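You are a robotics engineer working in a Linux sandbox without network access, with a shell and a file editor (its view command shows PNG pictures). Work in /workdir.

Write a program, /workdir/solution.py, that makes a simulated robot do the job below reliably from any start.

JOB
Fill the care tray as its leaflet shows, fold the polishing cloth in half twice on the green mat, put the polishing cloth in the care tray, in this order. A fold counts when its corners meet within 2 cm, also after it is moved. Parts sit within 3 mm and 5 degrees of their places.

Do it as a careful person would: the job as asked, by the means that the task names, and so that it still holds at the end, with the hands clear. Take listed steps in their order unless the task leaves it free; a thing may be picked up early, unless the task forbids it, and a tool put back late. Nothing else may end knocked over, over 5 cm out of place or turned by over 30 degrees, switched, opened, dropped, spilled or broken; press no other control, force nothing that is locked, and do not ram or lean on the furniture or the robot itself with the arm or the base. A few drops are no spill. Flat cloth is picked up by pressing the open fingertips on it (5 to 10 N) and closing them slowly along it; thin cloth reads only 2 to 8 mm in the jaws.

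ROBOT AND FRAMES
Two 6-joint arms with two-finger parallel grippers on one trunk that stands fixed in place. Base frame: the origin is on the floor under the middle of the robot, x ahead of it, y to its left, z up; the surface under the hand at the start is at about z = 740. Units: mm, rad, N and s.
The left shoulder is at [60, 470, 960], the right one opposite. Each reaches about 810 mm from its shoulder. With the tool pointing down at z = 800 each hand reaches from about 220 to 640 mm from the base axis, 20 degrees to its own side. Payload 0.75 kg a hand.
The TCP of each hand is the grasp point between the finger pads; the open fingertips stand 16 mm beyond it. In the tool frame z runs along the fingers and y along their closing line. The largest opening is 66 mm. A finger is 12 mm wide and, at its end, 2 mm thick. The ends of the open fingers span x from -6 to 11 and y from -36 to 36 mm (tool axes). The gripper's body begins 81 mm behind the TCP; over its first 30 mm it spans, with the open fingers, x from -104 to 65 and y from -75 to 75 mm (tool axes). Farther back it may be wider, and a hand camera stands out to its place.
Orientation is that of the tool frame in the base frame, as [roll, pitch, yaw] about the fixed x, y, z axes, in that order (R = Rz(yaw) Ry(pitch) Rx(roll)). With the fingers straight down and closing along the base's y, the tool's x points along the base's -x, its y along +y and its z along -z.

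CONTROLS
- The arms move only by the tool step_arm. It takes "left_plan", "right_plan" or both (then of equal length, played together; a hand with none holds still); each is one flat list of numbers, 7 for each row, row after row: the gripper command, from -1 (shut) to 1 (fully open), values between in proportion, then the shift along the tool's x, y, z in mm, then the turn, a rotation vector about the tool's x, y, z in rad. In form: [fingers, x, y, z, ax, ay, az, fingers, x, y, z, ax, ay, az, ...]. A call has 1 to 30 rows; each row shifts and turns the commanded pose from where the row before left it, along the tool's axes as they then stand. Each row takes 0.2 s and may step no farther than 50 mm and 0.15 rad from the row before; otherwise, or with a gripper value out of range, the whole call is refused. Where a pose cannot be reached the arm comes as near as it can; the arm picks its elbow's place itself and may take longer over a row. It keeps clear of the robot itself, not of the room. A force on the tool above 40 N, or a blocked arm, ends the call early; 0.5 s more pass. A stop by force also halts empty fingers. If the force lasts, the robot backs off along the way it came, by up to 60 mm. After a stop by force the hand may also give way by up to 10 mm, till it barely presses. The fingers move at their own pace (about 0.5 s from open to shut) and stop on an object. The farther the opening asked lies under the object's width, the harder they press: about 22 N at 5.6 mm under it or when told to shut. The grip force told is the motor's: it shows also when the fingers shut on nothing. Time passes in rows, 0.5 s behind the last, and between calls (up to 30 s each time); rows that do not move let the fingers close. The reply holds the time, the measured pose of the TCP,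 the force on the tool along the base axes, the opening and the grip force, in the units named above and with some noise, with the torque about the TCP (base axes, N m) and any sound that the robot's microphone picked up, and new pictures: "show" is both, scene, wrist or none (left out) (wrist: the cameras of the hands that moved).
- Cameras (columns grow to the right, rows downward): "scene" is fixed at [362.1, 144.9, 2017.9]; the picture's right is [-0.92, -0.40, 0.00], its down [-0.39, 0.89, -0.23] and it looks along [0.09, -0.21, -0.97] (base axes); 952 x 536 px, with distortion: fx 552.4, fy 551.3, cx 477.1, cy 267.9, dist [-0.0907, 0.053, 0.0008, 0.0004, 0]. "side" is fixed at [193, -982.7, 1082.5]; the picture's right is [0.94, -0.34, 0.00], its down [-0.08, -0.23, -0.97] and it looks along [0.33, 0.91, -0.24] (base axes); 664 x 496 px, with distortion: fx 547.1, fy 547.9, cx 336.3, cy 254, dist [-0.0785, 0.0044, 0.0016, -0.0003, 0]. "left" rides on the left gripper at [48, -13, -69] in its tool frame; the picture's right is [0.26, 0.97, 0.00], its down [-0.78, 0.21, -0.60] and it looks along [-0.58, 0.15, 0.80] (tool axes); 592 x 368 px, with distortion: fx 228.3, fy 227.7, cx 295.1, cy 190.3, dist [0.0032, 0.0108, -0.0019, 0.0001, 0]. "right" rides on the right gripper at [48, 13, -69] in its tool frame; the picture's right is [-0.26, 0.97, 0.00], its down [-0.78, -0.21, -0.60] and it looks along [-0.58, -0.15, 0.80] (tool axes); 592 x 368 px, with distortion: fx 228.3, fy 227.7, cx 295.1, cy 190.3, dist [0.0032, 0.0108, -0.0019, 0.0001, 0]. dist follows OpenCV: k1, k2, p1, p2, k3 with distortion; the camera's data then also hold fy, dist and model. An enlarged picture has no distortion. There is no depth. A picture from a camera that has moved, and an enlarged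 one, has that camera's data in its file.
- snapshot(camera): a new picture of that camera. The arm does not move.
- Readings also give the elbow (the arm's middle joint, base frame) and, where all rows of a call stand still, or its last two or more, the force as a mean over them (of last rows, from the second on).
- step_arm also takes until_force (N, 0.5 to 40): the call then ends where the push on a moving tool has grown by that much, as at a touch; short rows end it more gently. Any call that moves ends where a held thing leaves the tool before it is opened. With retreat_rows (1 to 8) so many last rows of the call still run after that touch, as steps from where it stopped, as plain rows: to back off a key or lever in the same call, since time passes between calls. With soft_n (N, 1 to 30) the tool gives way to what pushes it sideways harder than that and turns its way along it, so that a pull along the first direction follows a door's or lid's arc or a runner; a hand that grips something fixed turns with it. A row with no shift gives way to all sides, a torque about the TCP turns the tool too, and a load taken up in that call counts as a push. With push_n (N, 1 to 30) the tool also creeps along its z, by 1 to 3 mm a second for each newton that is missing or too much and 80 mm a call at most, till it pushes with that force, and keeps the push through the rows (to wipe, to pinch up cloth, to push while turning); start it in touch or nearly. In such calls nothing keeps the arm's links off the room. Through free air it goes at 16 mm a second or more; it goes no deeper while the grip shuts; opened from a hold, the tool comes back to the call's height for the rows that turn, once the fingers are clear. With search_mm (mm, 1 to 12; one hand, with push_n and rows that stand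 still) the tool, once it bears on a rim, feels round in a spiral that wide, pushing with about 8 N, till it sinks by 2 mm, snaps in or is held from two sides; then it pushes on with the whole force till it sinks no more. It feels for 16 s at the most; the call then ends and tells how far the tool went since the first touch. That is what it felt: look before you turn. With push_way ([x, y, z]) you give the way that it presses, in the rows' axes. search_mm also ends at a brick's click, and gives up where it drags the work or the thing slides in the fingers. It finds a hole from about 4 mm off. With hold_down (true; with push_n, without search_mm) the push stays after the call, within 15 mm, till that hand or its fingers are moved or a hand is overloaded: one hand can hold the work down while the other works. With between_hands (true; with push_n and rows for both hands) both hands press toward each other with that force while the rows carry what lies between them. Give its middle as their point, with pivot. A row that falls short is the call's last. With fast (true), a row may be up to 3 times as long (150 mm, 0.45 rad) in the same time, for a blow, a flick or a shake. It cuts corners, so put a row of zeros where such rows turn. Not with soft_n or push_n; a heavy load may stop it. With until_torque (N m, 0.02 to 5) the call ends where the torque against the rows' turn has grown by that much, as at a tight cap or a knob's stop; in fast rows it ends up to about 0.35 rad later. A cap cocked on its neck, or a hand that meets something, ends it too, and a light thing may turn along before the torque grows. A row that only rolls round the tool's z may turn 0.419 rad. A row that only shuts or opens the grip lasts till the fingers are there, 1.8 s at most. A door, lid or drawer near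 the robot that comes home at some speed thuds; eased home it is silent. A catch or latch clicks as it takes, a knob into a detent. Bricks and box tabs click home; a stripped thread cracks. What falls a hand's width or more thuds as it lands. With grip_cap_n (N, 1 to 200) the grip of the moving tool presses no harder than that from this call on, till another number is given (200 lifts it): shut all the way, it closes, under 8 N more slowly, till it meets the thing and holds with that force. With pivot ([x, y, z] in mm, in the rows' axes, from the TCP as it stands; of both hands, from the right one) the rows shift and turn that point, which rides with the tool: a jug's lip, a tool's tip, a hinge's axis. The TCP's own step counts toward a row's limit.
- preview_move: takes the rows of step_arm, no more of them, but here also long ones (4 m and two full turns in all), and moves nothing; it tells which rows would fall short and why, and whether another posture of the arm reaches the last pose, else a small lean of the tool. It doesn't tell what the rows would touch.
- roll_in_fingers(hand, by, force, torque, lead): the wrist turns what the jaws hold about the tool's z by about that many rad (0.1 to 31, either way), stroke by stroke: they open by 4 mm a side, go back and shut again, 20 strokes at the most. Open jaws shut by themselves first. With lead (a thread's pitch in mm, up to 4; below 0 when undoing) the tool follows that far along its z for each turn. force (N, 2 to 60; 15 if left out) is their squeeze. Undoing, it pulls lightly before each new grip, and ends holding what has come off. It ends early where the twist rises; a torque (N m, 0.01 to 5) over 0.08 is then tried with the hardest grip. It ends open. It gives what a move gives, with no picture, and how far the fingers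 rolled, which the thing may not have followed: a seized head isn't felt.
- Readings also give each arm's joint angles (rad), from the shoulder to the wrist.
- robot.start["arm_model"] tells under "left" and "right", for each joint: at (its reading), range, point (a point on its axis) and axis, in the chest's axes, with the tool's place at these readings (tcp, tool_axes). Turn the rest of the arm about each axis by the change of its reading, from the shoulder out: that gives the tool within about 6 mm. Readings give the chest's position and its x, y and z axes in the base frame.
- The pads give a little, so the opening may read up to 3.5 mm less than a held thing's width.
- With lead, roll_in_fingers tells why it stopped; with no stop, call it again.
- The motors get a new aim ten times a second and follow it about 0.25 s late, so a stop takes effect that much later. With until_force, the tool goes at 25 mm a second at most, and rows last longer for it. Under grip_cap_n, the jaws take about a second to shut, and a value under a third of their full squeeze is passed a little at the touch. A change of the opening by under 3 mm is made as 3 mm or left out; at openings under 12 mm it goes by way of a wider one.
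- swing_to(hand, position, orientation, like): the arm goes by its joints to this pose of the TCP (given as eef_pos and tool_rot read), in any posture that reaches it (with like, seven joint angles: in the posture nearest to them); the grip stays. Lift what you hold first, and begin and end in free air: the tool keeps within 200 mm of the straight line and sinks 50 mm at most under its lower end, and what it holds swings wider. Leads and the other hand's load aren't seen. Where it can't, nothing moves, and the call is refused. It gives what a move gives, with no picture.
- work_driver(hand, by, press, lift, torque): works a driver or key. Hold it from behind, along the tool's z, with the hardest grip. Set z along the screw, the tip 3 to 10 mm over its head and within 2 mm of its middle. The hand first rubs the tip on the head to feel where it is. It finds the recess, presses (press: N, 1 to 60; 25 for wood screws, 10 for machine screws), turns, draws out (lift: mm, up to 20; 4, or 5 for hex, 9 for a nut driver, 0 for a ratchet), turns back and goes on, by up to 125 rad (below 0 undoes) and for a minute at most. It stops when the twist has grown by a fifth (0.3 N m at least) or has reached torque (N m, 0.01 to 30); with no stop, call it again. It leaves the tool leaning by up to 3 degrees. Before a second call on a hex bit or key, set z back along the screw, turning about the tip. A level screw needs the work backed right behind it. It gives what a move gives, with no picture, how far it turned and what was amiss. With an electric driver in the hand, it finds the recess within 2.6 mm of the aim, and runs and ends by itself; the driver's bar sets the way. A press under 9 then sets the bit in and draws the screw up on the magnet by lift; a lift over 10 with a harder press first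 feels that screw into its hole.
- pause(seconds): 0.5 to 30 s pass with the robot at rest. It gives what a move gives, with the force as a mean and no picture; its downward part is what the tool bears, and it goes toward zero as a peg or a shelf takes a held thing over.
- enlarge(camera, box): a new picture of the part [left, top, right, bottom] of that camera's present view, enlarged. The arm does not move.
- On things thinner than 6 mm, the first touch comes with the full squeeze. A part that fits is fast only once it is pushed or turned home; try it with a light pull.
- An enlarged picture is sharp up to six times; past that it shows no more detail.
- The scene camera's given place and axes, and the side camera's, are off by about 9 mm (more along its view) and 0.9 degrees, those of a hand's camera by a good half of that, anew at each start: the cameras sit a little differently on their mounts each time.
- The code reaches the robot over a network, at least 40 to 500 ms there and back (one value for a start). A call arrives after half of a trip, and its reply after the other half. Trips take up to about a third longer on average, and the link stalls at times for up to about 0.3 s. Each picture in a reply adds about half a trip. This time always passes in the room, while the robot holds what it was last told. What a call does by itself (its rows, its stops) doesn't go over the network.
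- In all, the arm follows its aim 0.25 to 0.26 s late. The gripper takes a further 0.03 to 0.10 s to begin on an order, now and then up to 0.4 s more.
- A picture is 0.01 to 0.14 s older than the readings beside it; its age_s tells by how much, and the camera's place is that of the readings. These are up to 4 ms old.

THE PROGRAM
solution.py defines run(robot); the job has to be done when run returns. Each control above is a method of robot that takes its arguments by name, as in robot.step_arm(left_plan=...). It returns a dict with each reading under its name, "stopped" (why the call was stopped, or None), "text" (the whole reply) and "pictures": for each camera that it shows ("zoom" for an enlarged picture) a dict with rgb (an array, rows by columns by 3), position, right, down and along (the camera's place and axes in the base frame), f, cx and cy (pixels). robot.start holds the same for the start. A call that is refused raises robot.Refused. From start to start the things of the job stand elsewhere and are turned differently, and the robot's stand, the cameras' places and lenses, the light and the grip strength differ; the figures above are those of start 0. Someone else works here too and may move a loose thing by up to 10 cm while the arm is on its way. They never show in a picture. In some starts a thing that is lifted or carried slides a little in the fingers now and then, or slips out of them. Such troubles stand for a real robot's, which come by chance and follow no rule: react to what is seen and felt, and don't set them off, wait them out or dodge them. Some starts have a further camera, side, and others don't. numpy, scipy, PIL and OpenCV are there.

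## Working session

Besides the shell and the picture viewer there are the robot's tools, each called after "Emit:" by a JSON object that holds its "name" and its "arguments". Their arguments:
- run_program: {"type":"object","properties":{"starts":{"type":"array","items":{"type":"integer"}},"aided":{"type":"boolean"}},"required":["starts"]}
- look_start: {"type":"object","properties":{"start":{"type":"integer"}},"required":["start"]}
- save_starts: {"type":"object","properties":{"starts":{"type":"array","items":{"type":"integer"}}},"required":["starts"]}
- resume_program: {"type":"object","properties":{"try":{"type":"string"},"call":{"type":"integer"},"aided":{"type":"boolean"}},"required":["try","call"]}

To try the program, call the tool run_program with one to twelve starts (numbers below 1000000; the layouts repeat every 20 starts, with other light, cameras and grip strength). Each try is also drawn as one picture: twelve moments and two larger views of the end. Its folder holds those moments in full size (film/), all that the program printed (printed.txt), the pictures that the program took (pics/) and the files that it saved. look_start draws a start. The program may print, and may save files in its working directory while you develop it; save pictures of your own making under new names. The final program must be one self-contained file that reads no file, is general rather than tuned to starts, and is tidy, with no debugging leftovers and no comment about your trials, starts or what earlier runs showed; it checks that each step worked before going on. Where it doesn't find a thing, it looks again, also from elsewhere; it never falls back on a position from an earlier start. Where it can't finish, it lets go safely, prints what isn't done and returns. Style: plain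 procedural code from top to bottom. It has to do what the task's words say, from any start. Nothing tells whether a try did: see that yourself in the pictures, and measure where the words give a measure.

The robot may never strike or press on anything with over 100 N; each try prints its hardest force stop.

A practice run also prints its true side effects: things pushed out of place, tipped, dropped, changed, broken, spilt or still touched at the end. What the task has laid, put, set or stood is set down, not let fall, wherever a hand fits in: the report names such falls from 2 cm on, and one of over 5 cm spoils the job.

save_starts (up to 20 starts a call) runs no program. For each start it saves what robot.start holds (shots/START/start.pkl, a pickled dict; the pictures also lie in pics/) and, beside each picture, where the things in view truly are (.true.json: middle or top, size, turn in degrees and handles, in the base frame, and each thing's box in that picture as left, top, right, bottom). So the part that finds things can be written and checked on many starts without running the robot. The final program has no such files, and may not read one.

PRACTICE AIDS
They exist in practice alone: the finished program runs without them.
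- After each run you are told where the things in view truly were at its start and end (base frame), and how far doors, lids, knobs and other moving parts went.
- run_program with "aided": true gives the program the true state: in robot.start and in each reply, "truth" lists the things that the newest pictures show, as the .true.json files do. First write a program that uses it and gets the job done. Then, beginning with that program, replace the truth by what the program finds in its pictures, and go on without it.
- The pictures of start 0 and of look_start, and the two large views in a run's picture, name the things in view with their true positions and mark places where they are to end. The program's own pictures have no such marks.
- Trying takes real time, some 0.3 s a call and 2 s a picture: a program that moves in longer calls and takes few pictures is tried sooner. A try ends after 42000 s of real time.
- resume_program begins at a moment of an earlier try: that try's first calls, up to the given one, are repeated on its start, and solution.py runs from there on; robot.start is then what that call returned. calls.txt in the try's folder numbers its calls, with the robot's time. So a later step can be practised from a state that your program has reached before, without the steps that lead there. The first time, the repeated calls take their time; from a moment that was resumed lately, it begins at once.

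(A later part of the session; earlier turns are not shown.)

```bash
cd /workdir && cat s7_run.py
```

```text
# ---------------------------------------------------------------- the job

def persist(w, step, *arguments, tries=8):
    """Repeat a step after each setback, that often at the most."""
    for attempt in range(tries):
        try:
            for hand in HANDS if attempt else ():
                rise(w, hand, 130)
            return step(w, *arguments)
        except Setback as setback:
            print(f"Trying again: {setback}.")
            note('SETBACK', setback, len(w.robot.log))
    raise Stuck(f"a step failed {tries} times")


def clear_hands(w):
    """Set down what a hand still holds, and take both hands away."""
    for hand in HANDS:
        name = w.arms[hand].holds
        if name:
            set_down(w, hand, standing_places(name, relay_spot(w, name)))
        park(w, hand)


def run(robot):
    w = begin(robot)
    steps = [("finding the mat and the tray", survey)]
    steps += [(f"putting the {name} in the tray", bring_to_tray, name) for name in PARTS]
    steps += [("checking the filled tray", check_tray),
              ("folding the cloth once", change_cloth, fold_first, "flat", "folded once"),
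              ("evening out that fold", even_fold),
              ("folding it a second time", change_cloth, fold_second, "folded once", "folded twice"),
              ("squaring its corners", square_cloth),
              ("putting it in the tray", change_cloth, stow_cloth, "folded twice", "in the tray")]
    for index, (_, *step) in enumerate(steps):
        try:
            persist(w, *step)
        except (Stuck, robot.Refused) as trouble:
            print(f"Stopped: {trouble}. Not done: {', '.join(step[0] for step in steps[index:])}.")
            try:
                persist(w, clear_hands, tries=3)
            except (Stuck, robot.Refused) as trouble:
                print(f"The hands could not be taken away: {trouble}.")
            return
    print("The parts and the folded cloth are in the tray.")
```

```bash
cd /workdir && sed -n 215,262p s6_cloth.py; cat d120.py; cat p12.py; cat variant.txt
```

```text
def scoop_pose(edge, inward, axes, layers, opening):
    """The pose in which a scoop at this point of the lowest layer's edge begins, with the inner fingertip down."""
    pin = edge + inward * (SCOOP_DEPTHS[layers] + 3.5) + UP * LAYER * layers
    return rocked(pin, inward, axes, opening, LAYER * layers - 2.5)


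def scoop(w, hand, points, edge, inward, axes, layers, opening):
    """Take all layers at their edge, and lift it a little.

    The inner fingertip feels how thick they are. The outer one slides along the mat up to them.
    Then the inner one pins them, so that they rise into a ridge, and comes off before the fingers shut on that."""
    hover(w, hand, scoop_pose(edge, inward, axes, layers, opening), opening)
    check_unmoved(w, points)
    land(w, hand, scoop_pose(edge, inward, axes, layers, opening))
    _where = lambda tag: note('  ', tag, ((fingertips(w, hand, inward) - edge) @ inward).round(1), (fingertips(w, hand, inward)[:, 2] - bench_z(w) - MAT_TOP).round(1), w.reading[hand + '_force'][2]) or _close(w, hand)
    set_gap(w, {hand: [opening] * 5}, **pressing(w, hand, 3.5))
    _where('felt')
    top, thick, depth = fingertips(w, hand, inward)[1, 2], LAYER * layers, SCOOP_DEPTHS[layers]
    floor = rock(w, hand, inward, top - thick, [(gap, TIP_CLEAR) for gap in [*closing(opening, depth), depth]], 3.5)
    thick = (thick + np.clip(top - floor, 0.5 * thick, 1.6 * thick)) / 2
    _where(f'jog {top - floor:.1f}')
    lack = np.clip(depth - (fingertips(w, hand, inward)[1] - edge) @ inward, -5, 4)
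    sweep(w, hand, inward, floor, thick, depth, lack if layers == 4 and abs(lack) > 1.5 else 0)
    _where('swept')
    thinnest, push = {2: (1.2, 2.5), 4: (3.25, 1.0)}[layers]
    if not shut_on_cloth(w, hand, thinnest, 8.6, push):
        raise Setback(f"the {hand} hand did not get the cloth")
    _close(w, hand)
    glide(w, {hand: [shifted(true_pose(w, hand), UP * 15 + inward * 4)]}, 8)
    note('   lifted', w.reading[hand + '_finger_gap'], round(w.reading[hand + '_finger_force']))
    if w.reading[hand + "_finger_gap"] < thinnest:
        raise Setback(f"a layer of the cloth slid out of the {hand} hand")


def leaning_to_reach(w, hand, base, spot, yaw, gap):
    """The least leaning pose in which the hand reaches this spot of the frame `base`."""
    for lean in np.radians(np.arange(0, 43, 6)):
        pose = base @ frame(spot, hand_axes(yaw, lean))
        if can_follow(w, hand, [pose, shifted(pose, UP * 30)], gap):
            return pose
    raise Setback("the cloth's corner is out of reach")


def drag(w, hand, pose, shift):
    """Set the shut fingertips down in this pose, and slide the cloth that lies uppermost under them."""
    w.arms[hand].gap = 0.0
    travel(w, hand, shifted(pose, UP * 22))
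# d120.py cols scale START:idx,idx ... : top-down crops around the cloth from a run's saved scene zooms
import sys,json,glob,numpy as np,cv2
from types import SimpleNamespace
from montage import montage
src=''.join(open(f).read() for f in sorted(glob.glob('s[0-8]_*.py'))); note=lambda *a:None; exec(src)
ims=[];lab=[]
for a in sys.argv[3:]:
    run,ks=a.split(':')
    for k in ks.split(','):
        b=f'runs/{run.replace("_","_start")}/pics/{k}_zoom'; p=json.load(open(b+'.json')); p['rgb']=cv2.imread(b+'.png')[:,:,::-1]; v=make_view(p,'scene'); v.pose=v.told
        im=np.log(p['rgb']+4.); m=largest_patch((im[...,1]-im[...,2]>.45)&(im[...,0]-im[...,2]>.55)&(im[...,0]-im[...,1]<.3)); P=point_under(v,np.argwhere(m)[::50,::-1],744); c=(P.min(0)+P.max(0))/2
        half=np.array([max(95,np.ptp(P[:,0])/2+12),165]); g=ground_grid(c,half,1/float(sys.argv[2]),744); px=project(v,g.reshape(-1,3)).reshape(*g.shape[:2],2).astype(np.float32)
        o=cv2.remap(np.ascontiguousarray(p['rgb'][:,:,::-1]),px[...,0],px[...,1],cv2.INTER_LINEAR)[::-1,::-1].astype(np.float32)
        ims.append(np.clip(o+1.5*(o-cv2.GaussianBlur(o,(0,0),4)),0,255).astype(np.uint8)); lab.append(run[4:]+' '+k)
montage(ims,int(sys.argv[1]),'v/a.png',1.0,lab)

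_TRIALS = eval(open('/workdir/variant.txt').read())
def pinch(w, hand, pose):
    opening, ease, lift, *offsets = _TRIALS[_start_no()]
    if not hasattr(w, 'C0'): r = _last_truth(w); w.C0 = _mine(w, r, _truth(r)['polishing cloth']['own_corners'])
    a, b = w.C0[ENDS[hand]]; off = lambda: round(float((true_pose(w, hand)[:3, 3] - (a + b) / 2) @ unit(b - a)), 1)
    pose = shifted(pose, mat_pose(w)[:3, 0] * offsets[hand == 'right'])
    for _ in range(3):
        hover(w, hand, pose, opening)
        land(w, hand, pose, 1.2); o1, g1 = off(), w.reading[hand + '_finger_gap']
        gaps = [*closing(opening, ease), ease, ease] if ease > 11 else [*closing(opening, ease), 0, 0]
        play(w, {hand: [true_pose(w, hand)] * len(gaps)}, {hand: gaps}, **pressing(w, hand, 9.0)); o2, g2, z = off(), w.reading[hand + '_finger_gap'], true_pose(w, hand)[2, 3]
        if lift: glide(w, {hand: [shifted(true_pose(w, hand), UP * lift)]}, 2)
        if lift:
            dz = true_pose(w, hand)[2, 3] - z; set_gap(w, {hand: [g2, 0, 0, 0]}); ok = 1.2 < w.reading[hand + '_finger_gap'] < 5.5
            if ok: w.arms[hand].load, w.arms[hand].trail = w.reading[hand + '_finger_gap'], [true_pose(w, hand)]
        else: ok = shut_on_cloth(w, hand, 1.2, 5.5, 1.0); dz = true_pose(w, hand)[2, 3] - z
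        note('PIN', hand[0], opening, ease, lift, 'off', o1, o2, 'gaps', g1, g2, w.reading[hand + '_finger_gap'], round(w.reading[hand + '_finger_force']), 'dz', round(dz, 1))
        if ok: return
    raise Stuck('no grip')
def run(robot):
    w = begin(robot); persist(w, survey)
    find_parts(w); w.step_no = 8
    try: persist(w, change_cloth, fold_first, "flat", "folded once", tries=2)
    except Stuck as e:
        if 'reach' not in str(e): raise
        note('FAKE'); _fake(w); persist(w, change_cloth, fold_first, "flat", "folded once", tries=2)
{742: (43.5, 19.5, 0, -5, 5), 743: (43.5, 19.5, 0, 5, -5), 744: (43.5, 19.5, 0, -5, 5), 746: (43.5, 19.5, 0, 5, -5), 749: (43.5, 19.5, 0, -5, 5), 751: (43.5, 19.5, 0, 5, -5), 762: (43.5, 19.5, 2.5, -5, 5), 763: (43.5, 19.5, 2.5, 5, -5), 764: (43.5, 19.5, 2.5, -5, 5), 766: (43.5, 19.5, 2.5, 5, -5), 769: (43.5, 19.5, 2.5, -5, 5), 771: (43.5, 19.5, 2.5, 5, -5)}
```

```bash
cd /workdir && cat d103.py; echo ----; cat d114.py; echo ----; grep -h -E "PIN|skews|hang|FOLD1" runs/134_start*/notes.txt | cut -c1-200 | head -80
```

```text
import sys,pickle,glob,re,numpy as np,types
src=''.join(open(f).read() for f in sorted(glob.glob('s[0-8]_*.py'))); G={'note':lambda *a:None}; exec(src,G); g=types.SimpleNamespace(**G)
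out=[]
for d in sorted(sum([glob.glob(f'runs/{r}_start*') for r in sys.argv[1:]],[])):
    try:
        t=open(d+'/notes.txt').read(); h=eval(re.search(r'HANG near, far (.*)',t)[1])
        ck=re.findall(r'checkpoint (\w+) after call (\d+)',t[:t.index('plan [')])[-1]
        f=f'{d}/ckpt_{ck[0]}.pkl'; import gzip; w=types.SimpleNamespace(**pickle.load((gzip.open if open(f,'rb').read(2)==b'\x1f\x8b' else open)(f,'rb'))); L=pickle.load(open(d+'/log.pkl','rb'))
    except Exception as e: continue
    C=None; seen=set(); last=None
    for k in range(int(ck[1]),len(L)):
        n,kw,r=L[k]
        c=[x for x in r.get('truth',[]) if x['name']=='polishing cloth']
        if c and not seen and r['pictures']: C=g.carry(g.mat_pose(w),np.array(c[0]['own_corners'],float)-w.true_mat+[0,0,2])
        if n=='step_arm' and kw.get("push_n")==9.0:
            hand='left' if 'left_plan' in kw else 'right'
            if hand in seen: continue
            seen.add(hand); a,b=(C[0],C[3]) if hand=='left' else (C[1],C[2]); mid=(a+b)/2; far=g.unit(b-a); inw=np.cross(far,g.UP)*g.SIDE[hand]
            P=[]
            for rr in (last,r,L[k+1][2]):
                w.reading=rr; p=g.true_pose(w,hand); P.append(((p[:3,3]-mid)@far,(p[:3,3]-mid)@inw,p[2,3]-g.bench_z(w),np.degrees(np.arcsin(p[2,1])),np.degrees(np.arcsin(abs(p[:3,1]@inw))),np.degrees(np.arccos(-p[2,2]))))
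            hh=h[:2] if hand=='left' else h[2:]
            out.append((hand,P[0][0],f"{d[5:8]}_{d[-3:]} {hand[0]} along {P[0][0]:4.1f} {P[1][0]:4.1f} {P[2][0]:4.1f} in {P[0][1]:4.1f} {P[1][1]:4.1f} {P[2][1]:4.1f} z {P[0][2]:3.1f} {P[1][2]:3.1f} {P[2][2]:3.1f} roll {P[0][3]:4.1f} {P[1][3]:4.1f} lean {P[0][5]:.0f} hang {hh} {'<<<' if abs(hh[0]-hh[1])>6 else ''}",P))
        if 'left_eef_pos' in r: last=r
        if len(seen)==2: break
pickle.dump(out,open('v/pinches.pkl','wb'))
for hand in ('left','right'):
    R=sorted(x for x in out if x[0]==hand); A=np.array([x[3] for x in R]); print(hand,len(R)); print(A.mean(0).round(1)); print(A.std(0).round(1))
    for i,x in enumerate(R):
        if i<4 or i>=len(R)-4 or '<<<' in x[2]: print(x[2])
----
import sys,pickle,glob,re,numpy as np,types,cv2
src=''.join(open(f).read() for f in sorted(glob.glob('s[0-8]_*.py'))); G={'note':lambda *a:None}; exec(src,G); g=types.SimpleNamespace(**G)
R=[]
for f in sorted(glob.glob('runs/*/log.pkl')):
    if int(f[5:8])<71: continue
    L=pickle.load(open(f,'rb')); last=None
    for i,(n,kw,r) in enumerate(L):
        c=[t for t in r.get('truth',[]) if t['name']=='polishing cloth' and 0.4<t['lies_open']<0.62 and t['top_z']<775]
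        if not(n=='enlarge' and kw['camera']=='scene' and c): continue
        C=np.array(c[0]['own_corners']); d=(C[[0,1]]-C[[3,2]])[:,:2].astype(int).tolist()
        if d==last or np.abs(d).max()>70: continue
        if min(r0[h+'_eef_pos'][2] for r0 in [next(x[2] for x in L[i::-1] if 'left_eef_pos' in x[2])] for h in g.HANDS)<930: continue
        last=d; p=dict(r['pictures']['zoom']); p['rgb']=cv2.imdecode(p['png'],1)[:,:,::-1]; v=g.make_view(p,'scene'); v.pose=v.told
        grid=g.ground_grid(C.mean(0)-[70,0,0],(120,190),0.7,743.6); px=g.project(v,grid.reshape(-1,3)).reshape(*grid.shape[:2],2).astype(np.float32)
        im=np.log(cv2.remap(np.ascontiguousarray(p['rgb']),px[...,0],px[...,1],cv2.INTER_LINEAR)+4.)
        m=g.largest_patch(g.ndimage.binary_opening((im[...,1]-im[...,2]>.45)&(im[...,0]-im[...,2]>.55),np.ones((3,3)))); pts=grid[g.ndimage.binary_fill_holes(m)]
        if len(pts)<60000: continue
        yaw=g.wrap(np.radians(cv2.minAreaRect(pts[:,:2].astype(np.float32))[2]),np.pi/2); cs=np.array([pts[(pts@g.heading(yaw+np.radians(a))).argmax()] for a in (135,-135,-45,45)])
        across=g.unit(cs[0]-cs[1]); R.append((np.abs(d).max(),f"{f[5:8]}_{f[-11:-8]} {str(d):24s} width {np.ptp(pts@across):.1f} crease {np.linalg.norm(cs[0]-cs[1]):.1f} spread {np.ptp(pts@across)-np.linalg.norm(cs[0]-cs[1]):.1f} area {len(pts)*.0049:.0f}",np.ptp(pts@across)-np.linalg.norm(cs[0]-cs[1])))
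print('good',np.sort([round(r[2],1) for r in R if r[0]<=4]))
for r in sorted(R):
    if r[0]>4: print(r[1])
----
PIN l 43.5 19.5 0 off -5.1 -3.2 gaps 43.2 19.4 30.0 0 dz 0.3
PIN l 43.5 19.5 0 off -5.0 -9.7 gaps 42.9 18.1 1.9 24 dz 0.2
PIN r 43.5 19.5 0 off 6.5 5.8 gaps 42.9 17.8 2.2 25 dz 0.2
   skews [12.6 -4.4] lengths [248. 246.]
   hang 245.1 [1.9, 23.2, 2.2, 25.1]
   hanging [[-3, 171, 44], [-8, -111, 23], [5, -126, 25], [-1, 158, 15]]
FOLD1 gaps 34 12 [-30, 15, 0] [-1, 12, -2] top 756.0
PIN l 43.5 19.5 0 off 4.3 6.1 gaps 43.2 19.2 2.4 26 dz 0.2
PIN r 43.5 19.5 0 off -3.8 -5.4 gaps 42.8 18.0 2.4 33 dz 0.0
   skews [-0.4  7.7] lengths [255. 222.]
   hang 237.7 [2.4, 25.6, 2.4, 33.1]
   hanging [[4, 149, 29], [9, -120, 35], [11, -129, 32], [10, 157, 29]]
FOLD1 gaps 7 10 [-6, -4, -1] [-10, -2, -2] top 757.0
PIN l 43.5 19.5 0 off -6.5 -6.6 gaps 43.2 19.1 2.0 29 dz 0.4
PIN r 43.5 19.5 0 off 3.7 4.0 gaps 42.9 20.0 2.0 31 dz 0.1
   skews [13.  -2.3] lengths [246. 251.]
   hang 244.7 [2.0, 28.8, 2.0, 31.4]
   hanging [[0, 137, 55], [-4, -146, 27], [15, -159, 26], [16, 125, 33]]
FOLD1 gaps 28 12 [-24, 14, 0] [1, 12, -2] top 757.0
PIN l 43.5 19.5 0 off 5.7 4.4 gaps 43.2 18.3 2.4 21 dz 0.2
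PIN r 43.5 19.5 0 off -1.3 -1.9 gaps 43.2 18.6 1.8 33 dz 1.1
   skews [ 0.  -1.2] lengths [255. 248.]
   hang 243.4 [2.4, 21.4, 1.8, 33.1]
   hanging [[-1, 150, 29], [3, -135, 32], [4, -139, 41], [2, 149, 29]]
FOLD1 gaps 1 4 [-1, 0, -1] [3, 0, -2] top 752.0
PIN l 43.5 19.5 2.5 off -4.7 -8.8 gaps 43.0 18.8 2.7 10 dz 0.1
PIN r 43.5 19.5 2.5 off 4.5 2.1 gaps 43.0 19.2 2.4 10 dz 0.5
   skews [  1.2 -11.4] lengths [253. 254.]
   hang 247.6 [2.7, 9.8, 2.4, 10.1]
   hanging [[-9, 169, 18], [-10, -116, 3], [8, -130, 34], [1, 155, 18]]
FOLD1 gaps 14 32 [-1, 14, -2] [28, 15, -3] top 756.0
PIN l 43.5 19.5 2.5 off 4.6 5.0 gaps 42.9 18.6 2.7 11 dz 0.7
PIN r 43.5 19.5 2.5 off -5.1 -4.8 gaps 42.9 19.4 1.9 32 dz 0.5
   skews [-2.3  9.6] lengths [249. 249.]
   hang 248.0 [2.7, 11.6, 1.9, 31.9]
   hanging [[5, 153, 17], [2, -131, 31], [8, -117, 5], [11, 169, 17]]
FOLD1 gaps 17 31 [-2, -17, 0] [-28, -13, 1] top 756.0
PIN l 43.5 19.5 2.5 off -5.6 -5.3 gaps 43.1 19.2 2.5 8 dz 0.3
PIN r 43.5 19.5 2.5 off 6.4 6.7 gaps 43.1 18.3 2.2 26 dz -0.0
   skews [ 0.7 -1.1] lengths [256. 253.]
   hang 247.6 [2.5, 7.6, 2.2, 25.6]
   hanging [[2, 124, 17], [0, -160, 19], [7, -159, 20], [7, 125, 17]]
FOLD1 gaps 2 2 [0, 0, -2] [1, 1, -2] top 746.0
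PIN l 43.5 19.5 2.5 off 6.8 3.9 gaps 43.0 18.6 2.2 14 dz 0.0
PIN r 43.5 19.5 2.5 off -3.5 -4.3 gaps 42.8 19.2 2.5 10 dz 0.3
   skews [0.7 7.7] lengths [249. 229.]
   hang 237.4 [2.2, 13.3, 2.5, 9.0]
   hanging [[-16, 143, 42], [-11, -135, 30], [-5, -144, 26], [1, 144, 37]]
FOLD1 gaps 10 6 [9, 4, -2] [5, 2, -2] top 770.0
```

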